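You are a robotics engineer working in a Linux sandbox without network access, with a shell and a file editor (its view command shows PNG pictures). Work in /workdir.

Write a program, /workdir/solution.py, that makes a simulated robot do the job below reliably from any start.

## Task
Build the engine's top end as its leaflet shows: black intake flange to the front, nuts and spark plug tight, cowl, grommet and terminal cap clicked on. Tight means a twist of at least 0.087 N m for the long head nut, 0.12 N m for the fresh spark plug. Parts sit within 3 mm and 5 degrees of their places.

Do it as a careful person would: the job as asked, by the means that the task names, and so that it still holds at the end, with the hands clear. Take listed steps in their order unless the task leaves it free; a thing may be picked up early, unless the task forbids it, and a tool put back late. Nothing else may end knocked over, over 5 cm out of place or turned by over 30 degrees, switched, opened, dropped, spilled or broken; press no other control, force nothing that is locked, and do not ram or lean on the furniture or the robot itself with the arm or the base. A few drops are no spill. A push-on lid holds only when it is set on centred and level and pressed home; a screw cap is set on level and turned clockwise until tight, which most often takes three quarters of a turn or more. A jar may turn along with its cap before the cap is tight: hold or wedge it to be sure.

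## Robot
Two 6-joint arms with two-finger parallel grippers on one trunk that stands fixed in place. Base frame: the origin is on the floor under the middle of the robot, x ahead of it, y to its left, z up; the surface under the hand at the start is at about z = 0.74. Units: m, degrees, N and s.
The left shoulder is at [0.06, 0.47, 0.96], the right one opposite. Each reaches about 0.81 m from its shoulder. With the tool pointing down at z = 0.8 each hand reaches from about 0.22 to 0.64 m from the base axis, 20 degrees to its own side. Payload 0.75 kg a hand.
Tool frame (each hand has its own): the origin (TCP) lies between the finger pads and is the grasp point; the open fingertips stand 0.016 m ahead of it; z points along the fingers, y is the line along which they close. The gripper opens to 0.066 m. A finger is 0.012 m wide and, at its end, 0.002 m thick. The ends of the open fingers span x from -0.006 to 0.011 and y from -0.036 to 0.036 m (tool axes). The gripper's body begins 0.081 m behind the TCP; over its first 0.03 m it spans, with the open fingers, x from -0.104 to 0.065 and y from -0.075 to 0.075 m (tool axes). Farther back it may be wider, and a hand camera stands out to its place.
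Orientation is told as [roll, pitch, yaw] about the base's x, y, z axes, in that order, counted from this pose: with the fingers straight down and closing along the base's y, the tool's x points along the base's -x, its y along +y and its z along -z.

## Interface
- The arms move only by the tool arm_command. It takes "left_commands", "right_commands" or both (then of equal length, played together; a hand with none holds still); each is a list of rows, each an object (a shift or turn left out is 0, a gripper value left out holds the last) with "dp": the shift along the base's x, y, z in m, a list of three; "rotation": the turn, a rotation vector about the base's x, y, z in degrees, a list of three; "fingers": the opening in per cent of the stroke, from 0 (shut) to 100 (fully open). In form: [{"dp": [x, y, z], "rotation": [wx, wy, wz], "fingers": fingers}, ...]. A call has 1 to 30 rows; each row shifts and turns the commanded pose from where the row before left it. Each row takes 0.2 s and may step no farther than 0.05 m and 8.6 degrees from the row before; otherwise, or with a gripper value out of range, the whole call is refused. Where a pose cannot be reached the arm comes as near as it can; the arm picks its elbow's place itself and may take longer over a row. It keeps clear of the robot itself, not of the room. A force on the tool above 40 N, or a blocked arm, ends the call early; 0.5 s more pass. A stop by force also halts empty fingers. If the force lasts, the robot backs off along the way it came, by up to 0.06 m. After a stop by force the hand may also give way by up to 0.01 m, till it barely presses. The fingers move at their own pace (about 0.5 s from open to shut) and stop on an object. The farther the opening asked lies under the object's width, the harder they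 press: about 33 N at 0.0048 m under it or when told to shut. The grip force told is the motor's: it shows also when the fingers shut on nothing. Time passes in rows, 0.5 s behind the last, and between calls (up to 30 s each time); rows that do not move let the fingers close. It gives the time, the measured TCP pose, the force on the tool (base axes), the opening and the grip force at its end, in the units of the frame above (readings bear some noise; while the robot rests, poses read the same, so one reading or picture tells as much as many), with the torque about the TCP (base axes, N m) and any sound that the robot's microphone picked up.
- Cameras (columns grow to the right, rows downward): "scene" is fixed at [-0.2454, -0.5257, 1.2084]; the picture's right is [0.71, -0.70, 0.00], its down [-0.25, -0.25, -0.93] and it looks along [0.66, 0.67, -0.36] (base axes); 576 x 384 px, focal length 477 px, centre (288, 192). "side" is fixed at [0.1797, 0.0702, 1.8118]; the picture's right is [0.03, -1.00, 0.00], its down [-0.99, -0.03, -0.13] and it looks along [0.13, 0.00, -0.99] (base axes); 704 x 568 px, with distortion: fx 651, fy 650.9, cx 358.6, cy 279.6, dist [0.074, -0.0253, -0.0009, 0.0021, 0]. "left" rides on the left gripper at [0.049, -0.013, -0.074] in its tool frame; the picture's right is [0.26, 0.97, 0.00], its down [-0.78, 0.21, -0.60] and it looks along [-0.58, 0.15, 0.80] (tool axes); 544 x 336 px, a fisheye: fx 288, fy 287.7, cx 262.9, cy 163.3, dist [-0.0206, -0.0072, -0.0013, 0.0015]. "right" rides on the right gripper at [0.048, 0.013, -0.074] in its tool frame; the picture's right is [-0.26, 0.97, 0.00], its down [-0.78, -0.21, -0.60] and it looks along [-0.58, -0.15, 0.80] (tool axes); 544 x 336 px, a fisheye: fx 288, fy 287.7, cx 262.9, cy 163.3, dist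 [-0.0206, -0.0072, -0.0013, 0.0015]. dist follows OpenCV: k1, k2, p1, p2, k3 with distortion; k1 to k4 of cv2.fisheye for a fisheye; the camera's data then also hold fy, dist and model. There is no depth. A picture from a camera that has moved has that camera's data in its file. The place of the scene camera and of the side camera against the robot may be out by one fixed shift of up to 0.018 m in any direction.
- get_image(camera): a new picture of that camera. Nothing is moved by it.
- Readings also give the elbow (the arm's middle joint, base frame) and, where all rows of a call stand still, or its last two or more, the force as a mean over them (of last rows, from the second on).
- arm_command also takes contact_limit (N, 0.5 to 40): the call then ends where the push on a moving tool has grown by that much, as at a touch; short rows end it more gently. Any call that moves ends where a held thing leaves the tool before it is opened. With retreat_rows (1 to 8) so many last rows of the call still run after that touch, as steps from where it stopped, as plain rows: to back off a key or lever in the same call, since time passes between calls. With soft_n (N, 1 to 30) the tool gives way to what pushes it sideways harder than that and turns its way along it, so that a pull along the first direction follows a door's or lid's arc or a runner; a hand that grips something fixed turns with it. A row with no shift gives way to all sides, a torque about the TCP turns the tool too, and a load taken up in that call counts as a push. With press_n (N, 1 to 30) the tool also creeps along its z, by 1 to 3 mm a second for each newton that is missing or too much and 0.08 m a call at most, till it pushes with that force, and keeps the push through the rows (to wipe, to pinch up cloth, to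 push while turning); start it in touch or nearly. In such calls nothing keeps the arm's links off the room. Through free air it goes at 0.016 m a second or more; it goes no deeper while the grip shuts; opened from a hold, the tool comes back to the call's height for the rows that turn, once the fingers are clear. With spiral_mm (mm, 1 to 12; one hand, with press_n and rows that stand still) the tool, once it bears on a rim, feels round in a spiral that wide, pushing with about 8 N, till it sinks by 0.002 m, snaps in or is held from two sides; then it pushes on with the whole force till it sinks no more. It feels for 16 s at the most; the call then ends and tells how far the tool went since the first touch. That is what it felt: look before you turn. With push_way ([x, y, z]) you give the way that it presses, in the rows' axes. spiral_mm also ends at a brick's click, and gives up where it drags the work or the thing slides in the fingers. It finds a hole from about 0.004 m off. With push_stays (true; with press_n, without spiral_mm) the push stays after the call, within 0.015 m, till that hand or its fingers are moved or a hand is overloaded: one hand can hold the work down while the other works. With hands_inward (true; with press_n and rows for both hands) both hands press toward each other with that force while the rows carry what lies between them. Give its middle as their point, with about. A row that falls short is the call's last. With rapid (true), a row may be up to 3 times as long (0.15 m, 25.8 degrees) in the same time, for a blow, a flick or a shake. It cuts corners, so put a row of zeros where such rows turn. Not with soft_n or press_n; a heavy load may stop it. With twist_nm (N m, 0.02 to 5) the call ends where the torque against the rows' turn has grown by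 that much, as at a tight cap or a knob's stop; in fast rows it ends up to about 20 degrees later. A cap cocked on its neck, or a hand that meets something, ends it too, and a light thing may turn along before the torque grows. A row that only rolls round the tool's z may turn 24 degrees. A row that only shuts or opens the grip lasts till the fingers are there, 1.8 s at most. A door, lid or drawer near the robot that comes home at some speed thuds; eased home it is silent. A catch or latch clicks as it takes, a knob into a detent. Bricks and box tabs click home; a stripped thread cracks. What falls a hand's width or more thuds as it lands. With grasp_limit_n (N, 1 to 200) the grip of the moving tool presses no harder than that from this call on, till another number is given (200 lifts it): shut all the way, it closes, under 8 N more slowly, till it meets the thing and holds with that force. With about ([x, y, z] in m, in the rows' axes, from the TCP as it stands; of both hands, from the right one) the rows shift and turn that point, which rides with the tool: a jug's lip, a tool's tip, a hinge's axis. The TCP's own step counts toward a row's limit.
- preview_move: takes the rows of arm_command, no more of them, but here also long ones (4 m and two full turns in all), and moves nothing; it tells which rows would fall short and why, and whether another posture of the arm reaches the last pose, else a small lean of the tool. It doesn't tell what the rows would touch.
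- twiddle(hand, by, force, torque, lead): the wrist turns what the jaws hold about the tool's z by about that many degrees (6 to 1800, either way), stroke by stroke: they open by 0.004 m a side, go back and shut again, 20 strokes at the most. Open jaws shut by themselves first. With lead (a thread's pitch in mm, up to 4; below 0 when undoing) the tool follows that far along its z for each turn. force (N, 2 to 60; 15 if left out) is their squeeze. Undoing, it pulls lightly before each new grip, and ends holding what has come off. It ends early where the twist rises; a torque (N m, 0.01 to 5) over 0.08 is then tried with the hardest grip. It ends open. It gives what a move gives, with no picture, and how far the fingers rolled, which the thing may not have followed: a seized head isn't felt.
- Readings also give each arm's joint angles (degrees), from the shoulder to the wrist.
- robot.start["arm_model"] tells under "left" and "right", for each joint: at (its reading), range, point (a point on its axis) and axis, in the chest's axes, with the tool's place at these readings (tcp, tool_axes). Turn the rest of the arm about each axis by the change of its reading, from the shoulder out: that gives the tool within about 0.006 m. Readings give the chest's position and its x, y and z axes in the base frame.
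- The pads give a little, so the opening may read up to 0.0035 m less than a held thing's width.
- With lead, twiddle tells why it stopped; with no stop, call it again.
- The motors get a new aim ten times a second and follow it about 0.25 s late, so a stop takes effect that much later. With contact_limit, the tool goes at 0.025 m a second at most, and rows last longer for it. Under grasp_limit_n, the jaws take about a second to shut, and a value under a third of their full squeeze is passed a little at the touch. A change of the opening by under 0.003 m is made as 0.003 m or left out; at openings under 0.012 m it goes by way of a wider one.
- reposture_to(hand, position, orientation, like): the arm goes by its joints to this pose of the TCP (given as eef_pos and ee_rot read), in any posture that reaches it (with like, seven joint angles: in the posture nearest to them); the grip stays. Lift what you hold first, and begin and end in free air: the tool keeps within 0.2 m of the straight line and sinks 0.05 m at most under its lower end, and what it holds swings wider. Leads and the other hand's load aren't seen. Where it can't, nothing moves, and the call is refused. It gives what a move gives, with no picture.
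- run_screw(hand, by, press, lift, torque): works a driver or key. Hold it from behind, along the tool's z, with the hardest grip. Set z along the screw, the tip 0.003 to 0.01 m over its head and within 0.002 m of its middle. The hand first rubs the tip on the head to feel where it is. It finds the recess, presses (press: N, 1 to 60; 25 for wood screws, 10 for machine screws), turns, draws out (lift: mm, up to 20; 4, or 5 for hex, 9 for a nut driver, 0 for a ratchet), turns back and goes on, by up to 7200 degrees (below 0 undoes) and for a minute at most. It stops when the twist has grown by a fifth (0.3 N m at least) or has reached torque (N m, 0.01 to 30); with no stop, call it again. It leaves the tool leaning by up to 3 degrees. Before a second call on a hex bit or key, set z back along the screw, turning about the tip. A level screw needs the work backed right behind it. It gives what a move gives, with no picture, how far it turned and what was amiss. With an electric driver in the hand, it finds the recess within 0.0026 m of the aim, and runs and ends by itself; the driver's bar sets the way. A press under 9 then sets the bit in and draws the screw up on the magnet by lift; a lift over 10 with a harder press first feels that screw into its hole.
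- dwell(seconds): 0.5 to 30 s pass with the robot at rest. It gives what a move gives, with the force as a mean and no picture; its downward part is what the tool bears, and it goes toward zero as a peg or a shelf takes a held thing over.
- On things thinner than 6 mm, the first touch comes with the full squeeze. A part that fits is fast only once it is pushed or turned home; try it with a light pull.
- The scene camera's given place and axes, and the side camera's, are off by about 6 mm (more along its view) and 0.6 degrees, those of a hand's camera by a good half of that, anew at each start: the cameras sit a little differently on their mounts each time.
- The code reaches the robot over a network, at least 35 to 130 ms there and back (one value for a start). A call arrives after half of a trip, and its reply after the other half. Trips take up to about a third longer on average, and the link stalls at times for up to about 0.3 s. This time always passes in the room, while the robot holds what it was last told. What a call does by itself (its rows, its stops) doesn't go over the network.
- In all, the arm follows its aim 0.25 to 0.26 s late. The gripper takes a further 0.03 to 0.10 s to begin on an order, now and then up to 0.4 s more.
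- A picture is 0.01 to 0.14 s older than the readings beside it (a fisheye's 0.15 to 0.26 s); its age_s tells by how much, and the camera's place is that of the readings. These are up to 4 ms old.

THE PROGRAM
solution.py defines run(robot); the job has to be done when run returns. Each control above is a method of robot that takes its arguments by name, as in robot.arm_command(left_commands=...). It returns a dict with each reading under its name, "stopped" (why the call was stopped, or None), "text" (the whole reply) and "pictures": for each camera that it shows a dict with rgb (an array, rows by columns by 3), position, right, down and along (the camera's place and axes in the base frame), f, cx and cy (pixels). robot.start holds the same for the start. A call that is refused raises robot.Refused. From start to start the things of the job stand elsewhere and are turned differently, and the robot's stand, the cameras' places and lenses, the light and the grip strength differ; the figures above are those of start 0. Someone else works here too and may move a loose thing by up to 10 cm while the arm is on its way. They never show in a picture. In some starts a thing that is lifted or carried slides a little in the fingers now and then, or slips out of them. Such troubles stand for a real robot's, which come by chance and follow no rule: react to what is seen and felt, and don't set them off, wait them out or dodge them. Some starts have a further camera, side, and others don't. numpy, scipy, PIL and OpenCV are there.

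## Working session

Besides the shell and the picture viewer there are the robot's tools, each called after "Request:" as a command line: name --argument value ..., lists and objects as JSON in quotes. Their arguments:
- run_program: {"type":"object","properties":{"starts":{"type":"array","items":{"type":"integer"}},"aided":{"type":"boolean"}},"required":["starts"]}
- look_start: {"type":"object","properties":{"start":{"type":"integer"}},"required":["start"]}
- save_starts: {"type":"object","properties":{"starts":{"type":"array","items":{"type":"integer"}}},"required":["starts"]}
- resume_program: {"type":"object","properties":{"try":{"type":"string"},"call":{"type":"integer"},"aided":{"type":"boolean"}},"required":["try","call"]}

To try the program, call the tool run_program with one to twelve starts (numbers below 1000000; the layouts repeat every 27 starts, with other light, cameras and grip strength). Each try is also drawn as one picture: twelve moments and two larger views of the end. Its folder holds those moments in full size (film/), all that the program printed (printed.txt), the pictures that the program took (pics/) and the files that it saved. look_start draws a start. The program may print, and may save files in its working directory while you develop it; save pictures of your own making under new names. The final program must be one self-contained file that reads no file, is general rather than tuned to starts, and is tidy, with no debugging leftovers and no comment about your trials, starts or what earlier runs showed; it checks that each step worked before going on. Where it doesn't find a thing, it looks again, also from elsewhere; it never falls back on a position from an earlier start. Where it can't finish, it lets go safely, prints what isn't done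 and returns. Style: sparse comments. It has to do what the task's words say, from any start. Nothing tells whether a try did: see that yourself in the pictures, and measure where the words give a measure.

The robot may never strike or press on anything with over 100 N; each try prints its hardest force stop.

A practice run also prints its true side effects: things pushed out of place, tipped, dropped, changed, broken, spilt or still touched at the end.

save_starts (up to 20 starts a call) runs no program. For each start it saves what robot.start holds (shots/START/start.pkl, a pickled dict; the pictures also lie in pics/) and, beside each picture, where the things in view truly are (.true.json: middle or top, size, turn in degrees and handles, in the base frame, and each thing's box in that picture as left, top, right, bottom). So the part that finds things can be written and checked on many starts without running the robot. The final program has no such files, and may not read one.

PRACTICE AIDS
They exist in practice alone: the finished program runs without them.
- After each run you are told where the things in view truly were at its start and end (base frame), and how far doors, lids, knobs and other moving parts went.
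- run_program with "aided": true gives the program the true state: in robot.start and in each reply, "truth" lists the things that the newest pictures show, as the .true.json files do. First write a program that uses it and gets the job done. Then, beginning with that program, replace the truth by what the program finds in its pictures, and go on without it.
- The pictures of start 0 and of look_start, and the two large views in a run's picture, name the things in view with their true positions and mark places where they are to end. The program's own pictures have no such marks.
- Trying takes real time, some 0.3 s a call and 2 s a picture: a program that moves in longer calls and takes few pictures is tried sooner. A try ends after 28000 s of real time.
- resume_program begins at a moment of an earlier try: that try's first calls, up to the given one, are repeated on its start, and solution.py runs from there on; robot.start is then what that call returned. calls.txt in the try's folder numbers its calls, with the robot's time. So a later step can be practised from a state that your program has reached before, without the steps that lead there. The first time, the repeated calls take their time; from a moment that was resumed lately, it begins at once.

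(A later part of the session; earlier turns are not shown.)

```bash
cd /workdir; cat w/src/c_parts.py w/src/j_bench.py
```

```text
# ---------------------------------------------------------------- the hand and the engine

LENS_RIM = 1.02
TIP = np.array([3.0, 0.0, 16.75])
WIDE = 66.0


def finger_solids(gap, show=''):
    """Each finger is a wedge under a thick root; its pad leans in toward the tip."""
    out = []
    for s in (1, -1):
        def section(x0, x1, y0, y1):
            return rectangle(x1 - x0, y1 - y0, x=(x0 + x1) / 2, y=s * (gap + y0 + y1) / 2)
        waist = section(-23.6, 15.2, 5.3, 25.2)
        out.append(Solid(waist, -52, 0, section(-4.75, 4.7, 0.1, 2.8), show=show, place=shift(*TIP)))
        out.append(Solid(section(-31, 27, 7, 30), -72, -52, waist, show='', place=shift(*TIP)))
    return out


def finger_lines(gap):
    """The edges of the fingers that their own camera sees."""
    def pad(x, slope, back):
        return [x + slope * back, gap / 2 + 0.07 + 0.101 * back, -back]

    def flank(back):
        return [4.69 + 0.2026 * back, gap / 2 + 2.79 + 0.431 * back, -back]
    lines = [(pad(-4.76, -0.362, 2), pad(-4.76, -0.362, 58), 22), (flank(2), flank(50), 22),
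             (pad(-2.8, 0, 0), pad(2.7, 0, 0), 8), (pad(6.1, 0, 71.8), pad(17.1, 0, 71.8), 6),
             (pad(-4.91, 0.2026, 28), pad(-4.91, 0.2026, 58), 10), (pad(5.36, -0.364, 28), pad(5.36, -0.364, 50), 8)]
    return Wires([(TIP + np.multiply(a, [1, s, 1]), TIP + np.multiply(b, [1, s, 1]), n) for a, b, n in lines for s in (1, -1)])


STUDS = 20.0 * np.array([(1, 1), (-1, 1), (-1, -1), (1, -1)])
DECK, PISTON_TOP, STUD_TOP = 81.85, 109.95, 156.9
CRANK = shift(z=46) @ turn('y', 90)
CRANKCASE = Shape(
    Solid(rectangle(111.3, 131.4, x=9.8), 0.7, 5, pitch=4),
    Solid(rectangle(56.4, 60.4, 6), DECK - 8, DECK, holes=[(0, 0, 18.45)], show='thc'),
    Solid(rectangle(62, 62), 5, DECK - 6, show=''),
    Solid(rectangle(44, 96), 5, 14, show=''),
    rod(16.78, DECK - 8, PISTON_TOP, show='tsc'),
    rod(42, 28, 61, place=CRANK, show=''), rod(18, -44, -28, place=CRANK, show=''), rod(7, -60, -44, place=CRANK, show=''),
    *[rod(2.57, DECK, STUD_TOP - 1.4, x=x, y=y, show='s', pitch=2.5) for x, y in STUDS],
    *[rod(2.75, STUD_TOP - 1.4, STUD_TOP, 1.6, x=x, y=y, pitch=0.4) for x, y in STUDS],
    *[rod(4.75, 5, 9.7, x=9.8 + 46.15 * a, y=56 * b, pitch=4) for a in (1, -1) for b in (1, -1)])


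# ---------------------------------------------------------------- the parts

def tool_pose(point, azimuth, tilt, roll=0.0):
    """The tool at a point, leaning by tilt from straight down so that it points along the azimuth."""
    return shift(*point) @ turn('z', azimuth) @ turn('y', -np.asarray(tilt)) @ turn('z', roll) @ DOWN


def grips(point, width, azimuths=(0,), bite=5.0, tilts=range(-60, 61, 6), dislike=0, asides=(0,)):
    """Ways to hold a part at a point that lies bite behind the fingertips: pose of the tool, width, cost, and False for no pinch."""
    return [(tool_pose(point, azimuth, tilt) @ shift(*[aside, 0, bite] - TIP), width,
             dislike + 4 * abs(aside) + abs(tilt) * (0.3 if tilt > 0 else 0.45), False)
            for aside in asides for azimuth in azimuths for tilt in tilts]


def pinches(width, azimuth, dislike):
    """Ways to take a thin part off a surface, with the fingertips' lower corner on that surface."""
    out = []
    for side in 1, -1:
        for tilt, inset in (0, 3.7), (0, 2.2), (6, 0.5), (12, 0), (18, 0), (26, -0.5), (34, -0.5):
            tool = tool_pose((-side * inset, 0, 0.4), 0, side * tilt) @ shift(*-TIP - [side * 4.7, 0, 0])
            out.append((turn('z', azimuth) @ tool, width, dislike + 1.5 * tilt + 5 * (3.7 - inset), True))
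    return out


def endwise(length, radius):
    """Ways to hold a part that lies on its side by its two ends."""
    return [(turn('z', spin) @ shift(z=length / 2) @ turn('x', 90) @ tool, *rest) for spin in range(0, 360, 90)
            for tool, *rest in grips((0, 0, radius), length, bite=3, tilts=range(-48, 49, 12), dislike=20)]


def stud_holes(radius):
    return [(x, y, radius) for x, y in STUDS]


class Kind:
    """A sort of thing, in a frame at the middle of its foot.

    It looks the same when turned by period (0: round) or, if it flips, upside down. It may stand at any of the levels,
    or lie with its axis at the height lies, or in one of its falls: pairs of a slant and a spin about its axis.
    sure is the share of its edges that has to show.
    """

    def __init__(self, name, period, *solids, tint, sure, count=1, squeeze=200, ways=(), flips=False, lies=None, levels=(0,), falls=()):
        self.name, self.period, self.squeeze, self.flips, self.lies = name, period, squeeze, flips, lies
        self.tint, self.sure, self.count = np.array(tint), sure, count
        self.shape = Shape(*solids)
        self.height, self.radius = float(self.shape.corners[:, 2].max()), float(norm(self.shape.corners[:, :2]).max())
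        if ways:
            self.tools, self.widths, self.costs, self.pinched = map(np.array, zip(*ways))
        self.turns = turn('z', np.arange(0, 360, period or 15))
        self.twins = EVERY_15 if period == 60 else self.turns  # the jaws turn a hexagon to their own yaw
        if flips:
            self.twins = np.r_[self.twins, shift(z=self.height) @ turn('x', 180) @ self.twins]
        yaws = np.arange(0, period or 1, min(20, 300 / self.radius))
        self.rests = [shift(z=z) @ turn('z', yaw) for z in levels for yaw in yaws]
        if lies:
            self.rests += [self.lying(yaw) for yaw in range(0, 180 if flips else 360, 12)]
        self.falls = [self.slanted(yaw, *fall) for fall in falls
                      for yaw in (yaws if fall[0] == 180 else np.arange(0, 360, min(12, 200 / self.radius)))]

    def slanted(self, yaw, slant, spin):
        T = turn('z', yaw) @ turn('y', slant) @ turn('z', spin) @ shift(z=-self.height / 2)
        return shift(z=-carry(T, self.shape.corners)[:, 2].min()) @ T

    def lying(self, yaw):
        return shift(z=self.lies) @ turn('z', yaw) @ turn('y', 90) @ turn('z', 30) @ shift(z=-self.height / 2)


STEEP = range(-138, 139, 6)
FLAT = range(30, 61, 6)
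OVER = [tilt for tilt in range(-174, 181, 6) if abs(tilt) > 40]
RIB = 15.0
BORE = [(0, 0, 17.13)] + stud_holes(3.47)
INTAKE = shift(z=23) @ turn('y', -90)

BASE_GASKET = Kind(
    'base gasket', 180,
    Solid(rectangle(55.8, 59.8, 6), 0, 1.5, holes=[(0, 0, 19.1)] + stud_holes(3.75)),
    ways=grips((0, 0, 0.7), 60, bite=8, dislike=4) + grips((0, 0, 0.7), 56, [90], 8) + grips((0, -15, 0.7), 56, [90], 8, FLAT, 20)
    + pinches(60, 0, 30) + pinches(56, 90, 30),
    squeeze=6, levels=(0, RIB), tint=(0, -0.5, -0.1), sure=0.6)
BARREL = Kind(
    'barrel', 360,
    Solid(rectangle(56.6, 60.4, 6.7), 1, 12.2, holes=BORE, show='bhc'), Solid(rectangle(58.1, 64, 7.5), 12.2, 47.8, holes=BORE, show='tsc'),
    Solid(rectangle(53.8, 53.8, 5.9), 47.8, 48, holes=BORE, show='thc'),
    Solid(rectangle(23, 27.8, 3), 29, 34.2, place=INTAKE, show='ts'), rod(6, 34.2, 34.3, place=INTAKE, show='t'),
    ways=grips((0, 0, 42), 58, [90, 270], 4) + grips((0, 24, 41), 16, [0, 180], 6, dislike=15)
    + grips((0, -24, 41), 16, [0, 180], 6, dislike=15) + grips((0, 0, 25), 64, [0, 180], 0, OVER, 70) + endwise(48, 23),
    falls=[(90, 0), (90, 90), (90, 180), (90, 270), (180, 0)], tint=(-0.15, -0.03, 0.09), sure=0.52)
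COPPER_GASKET = Kind(
    'copper gasket', 180,
    Solid(rectangle(53.9, 53.9, 6), 0, 1, holes=[(0, 0, 17.6)] + stud_holes(3.75)),
    ways=grips((0, 0, 0.5), 54, [0, 90], 8) + pinches(54, 0, 30) + pinches(54, 90, 30),
    squeeze=6, levels=(0, RIB), tint=(-0.2, 0.25, -0.17), sure=0.6)
HEAD = Kind(
    'head', 180,
    Solid(rectangle(58, 64, 7.2), 2.2, 13.8, holes=stud_holes(3.62), show='tbshc'), Solid(rectangle(54, 54, 6), 0, 2.2, show=''),
    rod(11.3, 13.8, 27.2, show='ts'), rod(8, 27.2, 27.25, holes=[(0, 0, 7.07)], show='hc'),
    ways=grips((0, 0, 22.5), 22, range(0, 180, 15), 4) + grips((0, 0, 7), 58, [90], 2, OVER, 30) + endwise(13.8, 24),
    falls=[(90, 0), (90, 90), (180, 0)], tint=(-0.15, -0.04, 0.11), sure=0.5)
WASHER = Kind(
    'washer', 0,
    rod(6.95, 0, 1.6, holes=[(0, 0, 3.46)], show='tbhc', pitch=1),
    ways=grips((0, 0, 0.8), 14, bite=3.3, asides=(0, -2, 2)) + pinches(14, 0, 15),
    count=4, squeeze=12, flips=True, levels=(0, 6, RIB), tint=(0, -0.03, 0.13), sure=0.62)
WASHER.rests += [shift(z=z) @ turn('z', yaw) @ turn('x', slant) for z, slant in ((9.6, 31), (11, 45)) for yaw in range(0, 360, 90)]
NUT = Kind(
    'nut', 60,
    Solid(polygon(10, 6), 0, 16, holes=[(0, 0, 2.97)], show='tbshc', pitch=1),
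    ways=grips((0, 0, 11), 10, bite=3, tilts=STEEP) + grips((0, 0, 10), 10, bite=1, tilts=STEEP, dislike=6),
    count=4, flips=True, lies=5.0, tint=(-0.25, 0.08, -0.35), sure=0.4)
PLUG = Kind(
    'spark plug', 60,
    rod(6.65, 0, 7.85, show='bs'), rod(8.95, 7.85, 11.9, show='bs'), Solid(polygon(18.9, 6), 11.9, 19, show='tbsc'),
    rod(7.35, 19, 25.8, 5.3, show='s'), rod(5.3, 25.8, 36.9, show='ts'), rod(2.85, 39, 45.1, show='ts'),
    ways=grips((0, 0, 16.5), 19, bite=3, tilts=STEEP) + grips((0, 0, 32), 10.6, bite=4, tilts=STEEP, dislike=25),
    lies=9.5, levels=(0, 4.7), falls=[(slant, 30) for slant in (55, 74, 104, 118)], tint=(-0.1, 0, 0.07), sure=0.44)
COWL = Kind(
    'cowl', 180,
    Solid(rectangle(64.8, 70.9, 9.1), 0, 32.7, holes=[(0, 0, 14.7)], show='tbs'), rod(18.8, 32.7, 43, holes=[(0, 0, 14.7)], show='tshc'),
    *[Solid(rectangle(43.5, 3, y=y), 32.6, 32.7, show='t') for y in (-30.1, -24.05, 24.05, 30.1)],
    ways=grips((0, 0, 39.5), 37.6, range(0, 180, 15), 3) + grips((0, 0, 40.5), 37.6, [0, 90], 1, OVER, 20)
    + grips((0, 0, 15), 64.8, [90], 0, OVER, 90) + endwise(32.7, 31),
    falls=[(90, 0), (90, 90), (180, 0)], tint=(-0.9, 0.84, 0.2), sure=0.5)
GROMMET = Kind(
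    'grommet', 0,
    rod(20.9, 6.6, 13.4, holes=[(0, 0, 11.7)], show='tbs'), rod(20.9, 13.4, 15, 18.3, holes=[(0, 0, 11.7)], show='th'),
    rod(14.5, 0, 6.6, holes=[(0, 0, 11.8)], show='bsh'),
    ways=grips((0, 0, 11), 41.8, bite=2.5) + grips((-11, 0, 11), 39, bite=2.5, tilts=FLAT, dislike=20)
    + grips((0, 16.3, 11), 9.2, bite=2.5, dislike=25) + grips((0, -16.3, 11), 9.2, bite=2.5, dislike=25)
    + grips((0, 0, 8.5), 41.8, [0], 1.5, OVER, 20),
    squeeze=10, falls=[(90, 0), (180, 0)], tint=(-1.05, 0, 0.08), sure=0.55)
CAP = Kind(
    'terminal cap', 0,
    rod(8.7, 0, 30, show='bs'), rod(8.7, 30, 32.5, 6.4, show='tbs'), rod(8, 0, 0.1, holes=[(0, 0, 6)], show='hc'),
    ways=grips((0, 0, 23), 17.4, bite=4, tilts=STEEP), lies=8.7, tint=(-0.45, 0.42, -0.45), sure=0.6)

RACK_RIBS, RAIL_RIBS = (-66, -22, 22, 66), (-60, -30, 30, 60)
RACK = Kind(
    'washer rack', 180,
    Solid(rectangle(24, 160), 0, 6, show='tsc'), *[Solid(rectangle(24, 8.4, y=y), 6, RIB, show='tsc') for y in RACK_RIBS],
    tint=(-0.2, 0.1, -0.09), sure=0.46)
RAILS = Kind(
    'gasket rails', 180,
    Solid(rectangle(40, 160), 0, 6, show='tsc'), *[Solid(rectangle(40, 8, y=y), 6, RIB, show='tsc') for y in RAIL_RIBS],
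    tint=(-0.2, 0.1, -0.12), sure=0.36)
BLOCK = Kind('plug block', 90, Solid(rectangle(34, 34), 0, 15.6, show='tbsc'), tint=(-0.4, 0.13, -0.14), sure=0.55)

KINDS = BARREL, COWL, BASE_GASKET, COPPER_GASKET, HEAD, GROMMET, RAILS, RACK, BLOCK, CAP, PLUG, NUT, WASHER
# What tells a part from its reverse: the barrel's orange port and the cap's dark mouth.
MARKS = {BARREL: (INTAKE @ shift(z=34.5), turn('z', 180), (0, 1, -1), 0.35), CAP: (DOWN, shift(z=CAP.height) @ DOWN, (-1, 0, 0), 1.02)}
SHARES_GROUND = {RAILS: (BASE_GASKET, COPPER_GASKET), BASE_GASKET: (RAILS,), COPPER_GASKET: (RAILS,), PLUG: (BLOCK,), WASHER: (RACK, RAILS)}


class Part(Frame):
    def __init__(self, kind, pose):
        super().__init__(pose, kind.shape)
        self.kind, self.mounted, self.staged, self.doubted = kind, False, False, False

    @property
    def middle(self):
        return carry(self.pose, [0, 0, self.kind.height / 2])

    @property
    def foot(self):
        return self.pose[2, 3]

    @property
    def sure(self):
        """A washer that leans is dull and shows less."""
        return self.kind.sure * (0.7 if self.kind is WASHER and abs(self.pose[2, 2]) < 0.92 else 1)

    def settle(self):
        """Takes a resting part as level where its lean is too small to be real."""
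        axis, middle = self.pose[:3, 2] * np.sign(self.pose[2, 2]), self.middle
        if norm(axis[:2]) * max(self.kind.radius, self.kind.height) < 1.3:
            self.local = nudged(self.local, np.r_[np.degrees(np.cross(axis, [0, 0, 1])), 0, 0, 0])
            self.local = shift(*middle - self.middle) @ self.local


class Seat:
    """Where a part goes. On the way down it has to pass gates, each from an upper height of its foot to a lower."""

    def __init__(self, kind, z, gates, clear=STUD_TOP, xy=(0, 0), drop=0.0, lead=None):
        self.kind, self.pose, self.gates, self.clear, self.drop, self.lead = kind, shift(*xy, z), gates, clear, drop, lead
        self.z, self.part, self.done, self.clicks = z, None, False, 0

    def is_met(self):
        """Whether its part is on it, or hangs where the next part or a turn will bring it down."""
        miss = (self.part.pose - self.pose)[:3, 3]
        slant = 42 if self.kind is WASHER else 25 if self.kind.height < 3 else 7
        return norm(miss[:2]) < 3 and miss[2] < self.drop + 2.5 and lean(self.part.pose) < slant


def seats():
    head, plate, plug_top = DECK + 50.5, DECK + 64.5, 198.0
    crosswise = STUDS[[0, 2, 1, 3]]
    return [Seat(BASE_GASKET, DECK, [(STUD_TOP, 150)], drop=15),
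            Seat(BARREL, DECK + 1.5, [(STUD_TOP, 148), (PISTON_TOP, 103)]),
            Seat(COPPER_GASKET, DECK + 49.5, [(STUD_TOP, 149)], drop=10),
            Seat(HEAD, head, [(STUD_TOP, 149)]),
            *[Seat(WASHER, plate, [(STUD_TOP, 152.8)], xy=xy, drop=7.3) for xy in crosswise],
            *[Seat(NUT, plate + 1.6, [(STUD_TOP, 152)], xy=xy, drop=6.4, lead=1.0) for xy in crosswise],
            Seat(PLUG, 152.8, [(161.7, 155)], clear=165, drop=5, lead=1.25),
            Seat(COWL, 136.2, [(146.5, 141)], clear=plug_top, drop=1),
            Seat(GROMMET, 174, [(179.2, 176)], clear=plug_top, drop=2),
            Seat(CAP, 182, [(190.5, 184.5)], clear=plug_top, drop=1.7)]


# ---------------------------------------------------------------- the table

class Bench:
    """What is known of the table, and the looks that keep it known."""
    WHOLE = [(x, y) for ys in ((80, 210, 340), (-40, -150, -260)) for i, x in enumerate((-160, -30, 100)) for y in ys[::(-1) ** i]]

    def __init__(self, rig):
        self.rig, self.engine, self.things = rig, Frame(np.eye(4), CRANKCASE), []
        self.unknown, self.unseen = np.ones((2,) + GROUND.shape[:2], bool)
        self.last_seen, self.dropped, self.mirages, self.tried = {}, {}, [], []
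        x = np.arange(Relief.SIZE[0]) + Relief.CORNER[0]
        self.floor = np.tile(np.clip(2.3 * (x[:, None] - 140), 70, 280), Relief.SIZE[1]).astype(np.float32)

    def bodies(self, without=()):
        return [self.engine] + [p for p in self.things if p.parent is None and p not in without]

    def stack(self):
        return [self.engine] + [p for p in self.things if p.mounted]

    def loose(self, *kinds):
        return [p for p in self.things if p.kind in kinds and not p.mounted]

    def relief(self, without=()):
        return Relief(self.bodies(without), self.floor)

    def surface(self, kind):
        """The relief of all that a part of this kind may lie on."""
        return Relief(self.bodies(self.loose(kind, BLOCK if kind is PLUG else kind)), np.full(Relief.SIZE, -0.01, np.float32))

    def forget(self, part, dropped=False):
        self.last_seen[part.kind] = part.middle[:2]
        if dropped:
            self.dropped[part.kind] = part.middle[:2]
        self.things.remove(part)

    def park(self, arm):
        if not arm.is_parked:
            travel(arm, arm.parked, self.relief())

    def vantage(self, arm, target, distance, elevation, azimuth, relief):
        """Takes the best picture of the target that the arm can, the azimuth counted from its own side."""
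        azimuth += heading(target - arm.base[:3, 3])
        poses, grid = camera_poses(arm, target, distance + np.array([0, 20, 45, 80, 130]), np.arange(20, 91, 5),
                                   azimuth + np.arange(-45, 46, 15), [0])
        Q = arm.calibration.joints(poses)
        cost = norm((grid - [distance, elevation, azimuth, 0]) / [2, 1, 1.5, 1]) + 999 * (joint_margin(Q) < 4)
        best = np.argsort(cost)[:min(150, (cost < 999).sum())]
        if len(best):
            best = best[(relief.reach_depth(arm, Q[best], 8) == 0) & (apart(arm, Q[best], self.rig.other(arm)) > 20)]
        for i in best[:40]:
            eye = carry(poses[i], arm.mount[:3, 3])
            if norm(target[:2]) < 50 or not any(hidden(body, target[None], eye).any() for body in self.stack()):
                travel(arm, Q[i], relief)
                return arm.look()
        return None

    def learn(self, view):
        """Improves an arm's calibration by a view that shows enough of the engine."""
        stack, hand = self.stack(), view.hand.local
        if sum(len(view.outline(body, stack)) for body in stack) > 120:
            support, information = fit_view(view, stack, reach=8)
            if support > 0.6:
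                view.arm.calibration.learn(view.q, view.hand.local, information)
                view.arm.trust(view)
                return True
        view.hand.local = hand
        return False

    def survey(self, spots, distance=280, anywhere=False, lost=None):
        """Looks down on these spots and takes in what stands round them."""
        views, relief = [], self.relief()
        for arm in self.rig.arms:
            mine = [spot for spot in spots if (spot[1] > 20) == (arm.side == 'left')]
            if mine:
                self.park(self.rig.other(arm))
                arm.fingers(WIDE)
            for i, spot in enumerate(mine):
                view = self.vantage(arm, np.r_[spot, 0.0], distance, 85, 30 * (-1) ** i, relief)
                if view:
                    self.learn(view)
                    views.append(view)
        for view in views:
            view.hand.local = view.arm.calibration.hand(view.q)
        self.take_in(views, np.min([norm(GROUND - spot) for spot in spots], 0) < 0.5 * distance, anywhere, lost)

    def take_in(self, views, area, anywhere=False, lost=None):
        seen, taken = footprints(views)
        self.unknown = np.where(seen & (area | self.unseen), taken, self.unknown) & ~covered([self.engine], 6)
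        self.unseen &= ~seen
        ground = taken & area & on_table(self.unknown)
        for kind in KINDS:
            missing = kind.count - sum(p.kind is kind for p in self.things)
            if missing:
                found = self.pick_out(kind, missing, views, ground, area, anywhere and kind is lost, kind is lost)
                log('found', kind.name, [(round(s, 2), np.round(p.middle), round(lean(p.pose))) for s, p in found])
                for _, thing in found:
                    if kind in (RAILS, RACK, BLOCK):
                        thing.local = shift(*thing.pose[:2, 3]) @ turn('z', heading(thing.pose[:, 0]))
                    self.things.append(thing)
        self.unknown = without_shadows(self.unknown, covered(self.bodies(), 8))
        self.floor = clutter_heights(self.unknown, self.rig.left.base[0, 3] + 116)

    def attitudes(self, kind, odd):
        """The ways that a part may rest. Only a plug is ever found askew without having been dropped."""
        return kind.rests + kind.falls * (kind in self.dropped or odd and kind is PLUG)

    def pick_out(self, kind, count, views, ground, area, anywhere, lost):
        """Parts of a kind on the ground or on their holder, or else anywhere: on top of other things or leaning on them."""
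        below, surface = self.loose(*SHARES_GROUND.get(kind, ())), self.surface(kind)
        free = (ground | covered(below) & area) & ~covered(self.bodies(below), 4)
        poses = placements(kind, self.attitudes(kind, lost), free)
        if anywhere:
            free = (ground & covered(self.bodies(), int(2 * kind.radius)) | covered(self.bodies(), 8)) & area
            rests = [rest for rest in self.attitudes(kind, lost) if carry(rest, kind.shape.corners)[:, 2].min() < 1]
            poses = draped(kind, placements(kind, rests[::len(rests) // 100 + 1], free), surface)

        def allowed(part):
            rivals = sum(p.kind is kind and norm(p.middle - part.middle) < 7 for p in self.mirages + 2 * self.things)
            seen_by = nearest_views(views, part.middle, 3, self.stack())
            return ((kind.radius > 15 or free[cell(part.middle)]) and rests_on(part, surface) and rivals < 2
                    and len(seen_by) > anywhere and has_its_colour(part, seen_by))
        return [f for f in detect(kind, poses, views, self.bodies(), allowed, count) if f[0] > 0.82 * kind.sure or not lost]

    def searches(self, kind):
        """Ever more thorough sets of spots to look at, each with the distance to look from, and whether to look on top of things."""
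        square = 60 * np.array([(-1, -1), (-1, 1), (1, 1), (1, -1)])
        if kind in self.last_seen:
            yield self.last_seen.pop(kind) + square, 260, False
        for holder in self.loose(*SHARES_GROUND.get(kind, ())[:1]):
            yield carry(holder.pose, [(0, y * holder.kind.radius, 0) for y in np.linspace(-0.8, 0.8, 4)])[:, :2], 170, False
        yield self.WHOLE, 280, False
        if kind in self.dropped:
            yield self.dropped[kind] + circle(65, count=6), 230, True
        count, _, stats, middles = cv2.connectedComponentsWithStats(opened(self.unknown, 2).astype(np.uint8))
        spots = [Relief.CORNER + CELL * middles[i, ::-1] for i in range(1, count) if 15 < stats[i, cv2.CC_STAT_AREA] < 2500]
        for spot in sorted(spots, key=norm)[:8]:
            yield spot + 12 * np.array([(-1, 0), (0, 1), (1, 0)]), 170, False
        yield np.add(self.WHOLE, 45), 240, False
        yield np.add(self.WHOLE, -20), 250, True

    def find(self, kind):
        """The loose parts of a kind, searched for where none is known."""
        for spots, distance, anywhere in () if self.loose(kind) else self.searches(kind):
            self.survey(spots, distance, anywhere, kind)
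            if self.loose(kind):
                break
        return self.loose(kind)

    def examine(self, arm, part):
        """Takes close looks at a resting part and finds its pose anew."""
        kind, relief = part.kind, self.relief()
        self.park(self.rig.other(arm))
        arm.fingers(WIDE)
        views = [self.vantage(arm, part.middle, 135 + kind.radius, *way, relief) for way in ((55, 40), (80, -20))]
        views = [view for view in views if view]
        poses, surface = [shift(*part.middle[:2]) @ rest for rest in self.attitudes(kind, bool(lean(part.pose) > 20))], self.surface(kind)
        if kind in self.dropped:
            poses += draped(kind, [T for T in poses if surface.depth(carry(T, kind.shape.corners), 0) > 2], surface)
        found = detect(kind, [part.pose] + poses, views, self.bodies([part]), lambda p: rests_on(p, surface))
        log('examine', kind.name, arm.side, [(round(s, 2), p.middle - part.middle, round(lean(p.pose))) for s, p in found], error_of(found and found[0][1] or part))
        if not found:
            shot(views, [part], part)
            self.forget(part)
            self.mirages.append(part)
            raise Trouble(f'the {kind.name} is no longer where it was')
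        part.local = found[0][1].local
        if kind in MARKS:
            self.find_mark(arm, part, views, relief)
        fit(part, views, neighbours(self.bodies(), part.middle), spread(3, [2, 2, 1]))
        part.settle()
        shot(views, [part], part)
        for rack in self.loose(RACK) if kind is WASHER else ():
            part.local = part.local @ turn('z', heading(carry(inverse(part.pose), part.pose[:3, 3] + rack.pose[:3, 0])))
        return views

    def find_mark(self, arm, part, views, relief):
        place, reverse = MARKS[part.kind][:2]
        evidence = mark_evidence(part, views, self.bodies())
        for side in 0, 180, 35, 215, -35, 145:
            azimuth = wrapped(heading((part.pose @ place)[:, 2]) + side - heading(part.middle - arm.base[:3, 3]))
            if abs(evidence) < 0.25 and abs(azimuth) < 115:
                view = self.vantage(arm, part.middle, 140 + part.kind.radius, 40, azimuth, relief)
                evidence += mark_evidence(part, [view] if view else [], self.bodies())
        log('mark', evidence)
        if evidence < 0:
            part.local = part.local @ reverse
```

```bash
cd /workdir; cat w/src/k_plan.py w/src/e_arm.py
```

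```text
# ---------------------------------------------------------------- choosing grips

def effort(arm, tools, widths, rise, near, far):
    """The cost of having the tool at each of these poses, and of lifting it from there.

    The fingers must not reach into the relief near and should keep some way from the relief far.
    """
    Q = arm.calibration.joints(tools)
    margin = np.minimum(joint_margin(Q), joint_margin(arm.calibration.joints(shift(z=rise) @ tools)))
    cost = np.maximum(12 - margin, 0) ** 1.5 * 0.6 + np.maximum(np.abs(Q[..., 3]) - 45, 0) * 0.1 + np.abs(Q[..., 5]) * 0.02
    cost = np.where((margin > 0) & (tools[..., 2, 2] < -0.2), cost, np.inf)
    for width in np.unique(widths):
        at = np.isfinite(cost) & (widths == width)
        if at.any():
            points = carry(tools[at], finger_skin(round(width) + 7, 4))
            shut = carry(tools[at], finger_skin(round(width) + 3, 4))
            struck = np.maximum(near.depth(points, 0), far.depth(shut, 0)) + near.depth(carry(tools[at], PALM), 4)
            cost[at] += (struck * (15 + 3 * struck) + 2 * far.depth(points, 2) + 0.6 * far.depth(points, 6)
                         + 12 * np.sqrt(near.arm_depth(arm, Q[at])) + 2 * np.sqrt(near.arm_depth(arm, Q[at], 10)))
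    return cost


def over_a_stroke(cost):
    """For costs at turns of 15 degrees: the worst on the way from each to 60 degrees clockwise of it."""
    return np.max([np.roll(cost, k, 0) for k in range(5)], 0)


class Planner:
    """Finds the cheapest way to bring a part to its seat, at once or by setting it down for new grips."""
    REGRIP = 35

    def __init__(self, bench, part, seat):
        self.bench, self.part, self.seat, self.kind = bench, part, seat, part.kind
        self.clear = bench.relief([part])

    def at_seat(self, arm, tools, widths):
        """The poses that the seat allows, and the cost of each with each of these grips."""
        seat, bench = self.seat, self.bench
        pose = shift(z=seat.drop) @ seat.pose
        poses = pose @ (EVERY_15 if seat.lead else self.kind.turns)
        near = Relief(bench.bodies([self.part]) + [Part(self.kind, pose)] * (self.kind.radius > 15), bench.floor)
        far = self.clear if self.kind.radius < 15 else bench.relief([self.part] + bench.stack())
        cost = 1.5 * effort(arm, poses[:, None] @ tools, widths, seat.clear + 16 - pose[2, 3], near, far)
        return poses, over_a_stroke(cost) if seat.lead else cost

    def at_rest(self, arm):
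        kind = self.kind
        near = self.bench.relief() if kind.radius > 15 else self.clear
        askew = (kind.period == 60) * (wrapped(heading(kind.twins[:, None, :, 0]), 60) * kind.radius / 42) ** 2
        tools = (self.part.pose @ kind.twins)[:, None] @ kind.tools
        stale = sum(25 * (norm(tools[..., :3, 3] - T[:3, 3]) < 5) * ((tools[..., :3, :3] * T[:3, :3]).sum((-1, -2)) > 2.96) for T in self.bench.tried)
        return effort(arm, tools, kind.widths, 40, near, self.clear) + kind.costs + askew + stale + self.crowding(tools)

    def crowding(self, tools):
        """The cost of the fingers' coming near a rib as they shut on a washer. The relief is too coarse for that."""
        cost = 0
        for holder in self.bench.loose(RACK, RAILS) if self.kind is WASHER else ():
            points = carry(inverse(holder.pose) @ tools, np.r_[finger_ridges(12.6), finger_ridges(19.5)])
            for rib in holder.shape.solids[1:]:
                if norm(points.reshape(-1, 3).mean(0) - rib.middle) < 40:
                    cost = cost + 8 * np.maximum(2.2 - (points @ rib.normals.T - rib.levels).max(-1).min(-1), 0) ** 3
        return cost

    def stages(self):
        """Places to set the part down, each as the poses that come to the same."""
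        kind, bench = self.kind, self.bench
        if kind.height < 3:
            ribs = {RACK: RACK_RIBS, RAILS: RAIL_RIBS} if kind is WASHER else {RAILS: (-45, 45)}
            others = [p for p in bench.things if p is not self.part and p.kind not in (RACK, RAILS)]
            for pose in (holder.pose @ shift(0, y, RIB) for holder in bench.loose(*ribs) for y in ribs[holder.kind]):
                if all(norm(p.middle - pose[:3, 3]) > p.kind.radius + kind.radius + 6 for p in others):
                    yield shift(*pose[:3, 3]) @ turn('z', heading(pose[:, 0])) @ kind.turns
            if kind is COPPER_GASKET:
                return
        room = cv2.distanceTransform((self.clear.heights < 1).astype(np.uint8), cv2.DIST_L2, 3)
        for x, y in np.ndindex(5, 10):
            points = square_grid(24, 8).reshape(-1, 2).astype(int) + (55 * x - 150, 60 * y - 260)
            gaps = room[tuple((points - Relief.CORNER).T)]
            if gaps.max() > max(kind.radius + 14, 38):
                spot = shift(*points[np.minimum(gaps, kind.radius + 50).argmax()])
                yaws = range(0, 360, 45) if kind is BARREL else (0, 30) if kind.period == 60 else (0, 45, 90, 135) if kind is BASE_GASKET else (0,)
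                yield from (spot @ turn('z', yaw) @ kind.turns for yaw in yaws)
                yield from (spot @ turn('z', yaw) @ T @ kind.turns for T in self.askew() for yaw in range(0, 360, 60 if kind.lies else 45))

    def askew(self):
        """Other ways to set down a part that is not upright. One that is upside down is let go on its edge, and topples on."""
        kind, pose = self.kind, self.part.pose
        if lean(pose) < 45 or not (kind.lies or kind.falls):
            return []
        if kind.lies:
            return [kind.lying(0)]
        return [max(kind.falls, key=lambda T: T[2, :3] @ pose[2, :3])] + [kind.slanted(0, 72, spin) for spin in (0, 90) if lean(pose) > 135]

    def at_stage(self, arm, poses, tools, widths):
        tools = poses[:, None] @ tools
        return effort(arm, tools, widths, 30, self.clear, self.clear) + self.crowding(tools) + 100 * np.abs(tools[..., 2, 1])

    def first_leg(self):
        """The cost of the whole way, and for its first leg the arm, the grip, the part's twin and the stage, if any."""
        arms, kind = self.bench.rig.arms, self.kind
        start = np.array([self.at_rest(arm) for arm in arms])
        end = np.array([self.at_seat(arm, kind.tools, kind.widths)[1].min(0) for arm in arms]) + 60 * kind.pinched
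        options = [(start.min(1) + end, None)]
        if options[0][0].min() > self.REGRIP + 15:
            stages = []
            for poses in self.stages():
                down = up = np.array([self.at_stage(arm, poses, kind.tools, kind.widths).min(0) for arm in arms])
                if kind.height < 3:
                    down = np.minimum(up, [self.at_stage(arm, shift(z=10) @ poses, kind.tools, kind.widths).min(0) + 25 for arm in arms])
                stages.append((down + self.REGRIP, up + kind.costs, poses))
            for _ in range(2):
                end = np.min([end] + [down + (up + end).min() + self.REGRIP for down, up, _ in stages], 0)
            options += [(start.min(1) + down + (up + end).min(), poses) for down, up, poses in stages]
        cost, stage = min(options, key=lambda option: option[0].min())
        side, way = np.unravel_index(cost.argmin(), cost.shape)
        log('plan', kind.name, arms[side].side, 'cost %.0f direct %.0f' % (cost.min(), options[0][0].min()), 'pick %.0f' % start[side, :, way].min(), 'way', way, 'w', kind.widths[way], 'end %.0f' % end.min(), 'tilt %.0f' % lean(kind.tools[way] @ DOWN), '' if stage is None else 'stage %s lean %.0f' % (stage[0, :3, 3].round(), lean(stage[0])))
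        return cost.min(), arms[side], way, kind.twins[start[side, :, way].argmin()], stage


# ---------------------------------------------------------------- the arms

class Calibration:
    """Takes joint readings to the true pose of the fingers, learned from pictures of the engine."""
    SPREAD = np.r_[0.3, 0.3, 4, 60, 60, 4, 0.01, 3, 3, 3, 3, 3, 0.02, 0.15, 0.15, 0.8, 0.8, 0.02, 0.3, 0.3, 0.3, 0.6, 0.6, 0.6]

    def __init__(self, shoulder):
        self.shoulder, self.values, self.sights = shoulder, np.zeros(24), []

    def terms(self, values):
        return nudged(self.shoulder, values[:6]), values[6:12], values[12:18], nudged(np.eye(4), values[18:])

    def hand(self, q, values=None, torques=None):
        base, zero, flex, tool = self.terms(self.values if values is None else values)
        return base @ links(q + zero + flex * (weight_torques(q) if torques is None else torques))[2] @ tool

    def joints(self, T):
        base, zero, flex, tool = self.terms(self.values)
        q = joints_for(inverse(base) @ T @ inverse(tool)) - zero
        return q - flex * weight_torques(q)

    def learn(self, q, T, information):
        slack = np.linalg.inv(information + np.diag(spread(10, 50.0) ** -2)) + np.diag(spread(0.1, 0.4) ** 2)
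        self.sights.append((q, T, np.linalg.inv(np.linalg.cholesky(slack))))
        Q, seen, weights = map(np.array, zip(*self.sights))
        torques = weight_torques(Q)

        def misfit(values):
            miss = np.einsum('nij,nj->ni', weights, offset(seen, self.hand(Q, values, torques)))
            miss *= (1 + (miss ** 2).sum(1, keepdims=True) / 40) ** -0.25
            return np.r_[miss.ravel(), values / self.SPREAD]
        self.values = least_squares(misfit, self.values, x_scale=self.SPREAD, max_nfev=12).x


class Arm:
    """One arm. Its joints trail their command by a sag and a band of friction, which every move allows for."""
    GIVE = np.array([0.3, 0.28, 0.45, 1.3, 1.2, 1.5])
    LEAST = np.array([0.2, 0.15, 0.15, 0, 0, 0])
    AMPLE = np.array([0.4, 0.9, 1.2, 0.9, 1.2, 3])

    def __init__(self, rig, side):
        self.rig, self.side = rig, side
        s = 1 if side == 'left' else -1
        self.shoulder = shift(60, s * 470, 960)
        self.parked = joints_for(inverse(self.shoulder) @ tool_pose((330, s * 370, 1040), -s * 20, 3))
        self.calibration = Calibration(shift(-500, 0, -740) @ self.shoulder)
        self.mount = inverse(self.shoulder @ links(self.q)[2]) @ camera_pose(rig.robot.start['pictures'][side])
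        self.command, self.bias, self.drift = self.q, np.zeros(6), np.eye(4)
        self.held, self.held_gap, self.slipped = None, 0.0, False

    def reading(self, name):
        return np.array(self.rig.reply[f'{self.side}_{name}'], float)

    @property
    def q(self):
        T = np.eye(4)
        T[:3, :3] = Rotation.from_euler('xyz', self.reading('ee_rot'), degrees=True).as_matrix()
        return joints_for(inverse(self.shoulder) @ shift(*self.reading('eef_pos') * 1000) @ T @ DOWN)

    @property
    def hand(self):
        return self.hand_at(self.q)

    @property
    def pose(self):
        """Lets the arm stand as the parent frame of what it holds."""
        return self.hand

    def hand_at(self, q):
        return self.drift @ self.calibration.hand(q)

    def joints(self, T):
        return self.calibration.joints(inverse(self.drift) @ T)

    @property
    def gap(self):
        return float(self.reading('finger_gap')) * 1000

    @property
    def base(self):
        return self.calibration.terms(self.calibration.values)[0]

    @property
    def is_parked(self):
        return np.abs(self.q - self.parked).max() < 3

    def leans(self, T):
        """Turns about the point of a hand at T: eight ways round for each degree."""
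        point = shift(*carry(T, self.point))
        return point @ LEANS @ inverse(point)

    def reach(self, T):
        """Joint readings for T. Where it is out of reach, the hand leans as little as it has to."""
        Q = self.joints(self.leans(T) @ T)
        possible = joint_margin(Q) > -3
        if not possible.any():
            raise Trouble(f'the {self.side} arm cannot reach that far')
        return Q[possible.argmax()]

    def jacobian(self, q, point):
        """How a point of the hand moves for a degree of each joint."""
        points = carry(self.calibration.hand(q + 0.01 * np.eye(7, 6)), [point])[:, 0]
        return (points[:6] - points[6]).T / 0.01

    def finished(self, reply, command):
        """False where the robot stopped early."""
        self.command = self.q if reply['stopped'] else np.array(command, float)
        if self.held and (self.gap < 0.4 * self.held_gap or 'left the tool' in str(reply['stopped'])):
            self.slipped = True
            raise Trouble(f'the {self.held.kind.name} slipped from the fingers')
        return not reply['stopped']

    def order(self, command):
        """Commands the joints outright. Rows add up their errors; this does not."""
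        T = self.shoulder @ links(command)[2]
        like = np.insert(command * ([-1, 1, 1, -1, 1, -1] if self.side == 'left' else 1), 2, 0)
        angles = Rotation.from_matrix((T @ DOWN)[:3, :3]).as_euler('xyz', degrees=True)
        try:
            reply = self.rig.call('reposture_to', hand=self.side, position=list(T[:3, 3] / 1000), orientation=list(angles), like=list(like))
        except Trouble as trouble:
            log('REFUSED', trouble, command.round())
            return self.play([command])
        return self.finished(reply, command)

    def play(self, steps, **options):
        """Plays joint commands as rows; a plain number among them sets the fingers' gap."""
        rows, last = [], self.command
        for step in steps:
            if np.ndim(step):
                d = offset(links(step)[2], links(last)[2])
                count = int(max(norm(d[:3]) / 8.5, norm(d[3:]) / 48)) + 1
                rows += [dict(dp=list(d[3:] / 1000 / count), rotation=list(d[:3] / count))] * count
                last = step
            else:
                rows.append(dict(fingers=float(np.clip(step / WIDE * 100, 0, 100))))
        return all(self.finished(self.rig.call('arm_command', **{self.side + '_commands': rows[i:i + 30]}, **options), last)
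                   for i in range(0, len(rows), 30))

    def command_for(self, q, start):
        """The command that takes the joints from start to q."""
        load, way = weight_torques(q), np.clip((q - start) / 0.15, -1, 1)
        sag = np.array([0, 0.12 + 0.138 * load[1], 0.46, 0.9 * load[3], 0.07, 0])
        band = np.array([0.12, 0.2 + 0.09 * load[1], 0.46, 0.22, 0.26, 0.2])
        return q - sag + way * band - self.bias

    def move(self, q):
        if not self.order(self.command_for(q, self.q)):
            raise Trouble(f'the {self.side} arm was stopped on its way')

    def follow(self, path, **options):
        """Moves the joints through these readings in one sweep, with gaps among them as in play."""
        last, steps = self.q, []
        for step in path:
            steps.append(self.command_for(step, last) if np.ndim(step) else step)
            last = step if np.ndim(step) else last
        return self.play(steps, **options)

    @property
    def point(self):
        """The point of the hand whose place matters most."""
        return self.held.local[:3, 3] if self.held else TIP

    def miss(self, T):
        return carry(self.hand, self.point) - carry(T, self.point)

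    def step(self, T):
        """One short move to T. The coarse big joints stay put where the others can make up for them."""
        q = self.reach(T)
        idle, J = np.abs(self.q - q) < self.LEAST, self.jacobian(q, self.point) * [[1], [1], [0.4]]
        change, free = (self.q - q) * idle, J * ~idle
        self.move(q + change - np.linalg.solve(free.T @ free + 0.4 * np.eye(6), free.T @ J @ change))

    def steer(self, T):
        """Goes straight to T, after a first short step that takes up the slack of the joints."""
        start = self.hand
        d = offset(T, start)
        length = max(norm(d[3:]), 2 * norm(d[:3]))
        for part in ([2.5 / length] if length > 7 else []) + list(np.linspace(0, 1, int(length / 30) + 2)[1:]):
            self.step(nudged(start, d * part))

    def land(self, T, height, tolerance=0.8):
        """Comes down to T from that height, after it has learned in the air above how the joints trail on such a way.

        The hand turns a little as it sinks, so that no joint stands still and sticks.
        """
        q = self.reach(T)
        T = self.hand_at(q)
        leans = self.leans(T)[16:24]
        near, far = self.joints(shift(z=height) @ leans @ T), self.joints(shift(z=height + 6) @ leans @ leans @ T)
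        lively = np.sqrt(np.clip((far - near) * (near - q) / self.AMPLE ** 2, 0, 1)).sum(1)
        best = np.argmax(lively + 0.2 * np.sign(near - q)[:, 2] + 0.3 * np.minimum(joint_margin(far), 0))
        for k in range(4):
            self.move(far[best])
            self.move(near[best])
            miss = self.miss(shift(z=height) @ T)
            self.bias = np.clip(self.bias + np.linalg.pinv(self.jacobian(q, self.point)) @ miss / (k + 1.3), -0.5, 0.5)
            if norm(miss * [1, 1, 0.5]) < tolerance:
                break
        self.move(q)
        log('land', k, miss.round(1), self.miss(T).round(1), 'q2 %.0f lively %.1f' % (q[2], lively[best]), 'F', self.reading('force').round())
        return self.miss(T)

    def fingers(self, gap, force=None):
        self.play([gap, gap], **({} if force is None else dict(grasp_limit_n=force)))

    def strain(self, point, force):
        """What the command has to lead the soft joints by to press with this force at a point of the hand."""
        return self.GIVE * np.degrees(force @ self.jacobian(self.q, point)) / 1000

    def shove(self, point, force):
        return self.play([self.command + self.strain(point, force)])

    def feel(self, T):
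        """Where the held part rests on a rim above T, rubs it round on that rim till it drops."""
        for radius in 0.8, 1.5, 2.2, 1.1, 2.8:
            height, press = self.miss(T)[2], self.strain(self.point, [0, 0, -6])
            if height < 2.8:
                break
            self.follow([self.reach(shift(x, y, height) @ T) + press for x, y in circle(radius, count=9)])
            log('feel', radius, self.miss(T).round(1), 'F', self.reading('force').round())

    def relax(self):
        """Stops pressing on whatever the hand touches."""
        self.move(self.q)

    def trust(self, view):
        """Takes the hand's pose as it was found in a picture."""
        self.drift = view.hand.local @ inverse(self.calibration.hand(view.q))

    def look(self):
        self.rig.rest()
        picture = self.rig.call('get_image', camera=self.side)['pictures'][self.side]
        view = View(picture, self.hand, self.mount, self.gap)
        view.arm, view.q = self, self.q
        return view


def camera_pose(picture):
    T = shift(*np.array(picture['position']) * 1000)
    T[:3, :3] = Rotation.from_matrix(np.c_[picture['right'], picture['down'], picture['along']]).as_matrix()
    return T


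class Rig:
    def __init__(self, robot):
        self.robot, self.reply, self.still, self.clicks = robot, dict(robot.start), False, 0
        self.left, self.right = self.arms = Arm(self, 'left'), Arm(self, 'right')

    def call(self, name, **arguments):
        try:
            reply = getattr(self.robot, name)(**arguments)
        except self.robot.Refused as refusal:
            raise Trouble(f'the robot refused: {refusal}') from refusal
        self.reply.update({k: v for k, v in reply.items() if k != 'pictures'})
        self.still = name in ('dwell', 'get_image')
        self.clicks += any('snap' in line or 'click' in line for line in reply['text'].splitlines() if line.startswith('heard'))
        return reply

    def rest(self):
        """Pictures come late, so the arms have to stand for a moment first."""
        if not self.still:
            self.call('dwell', seconds=0.5)

    def other(self, arm):
        return self.right if arm is self.left else self.left
```

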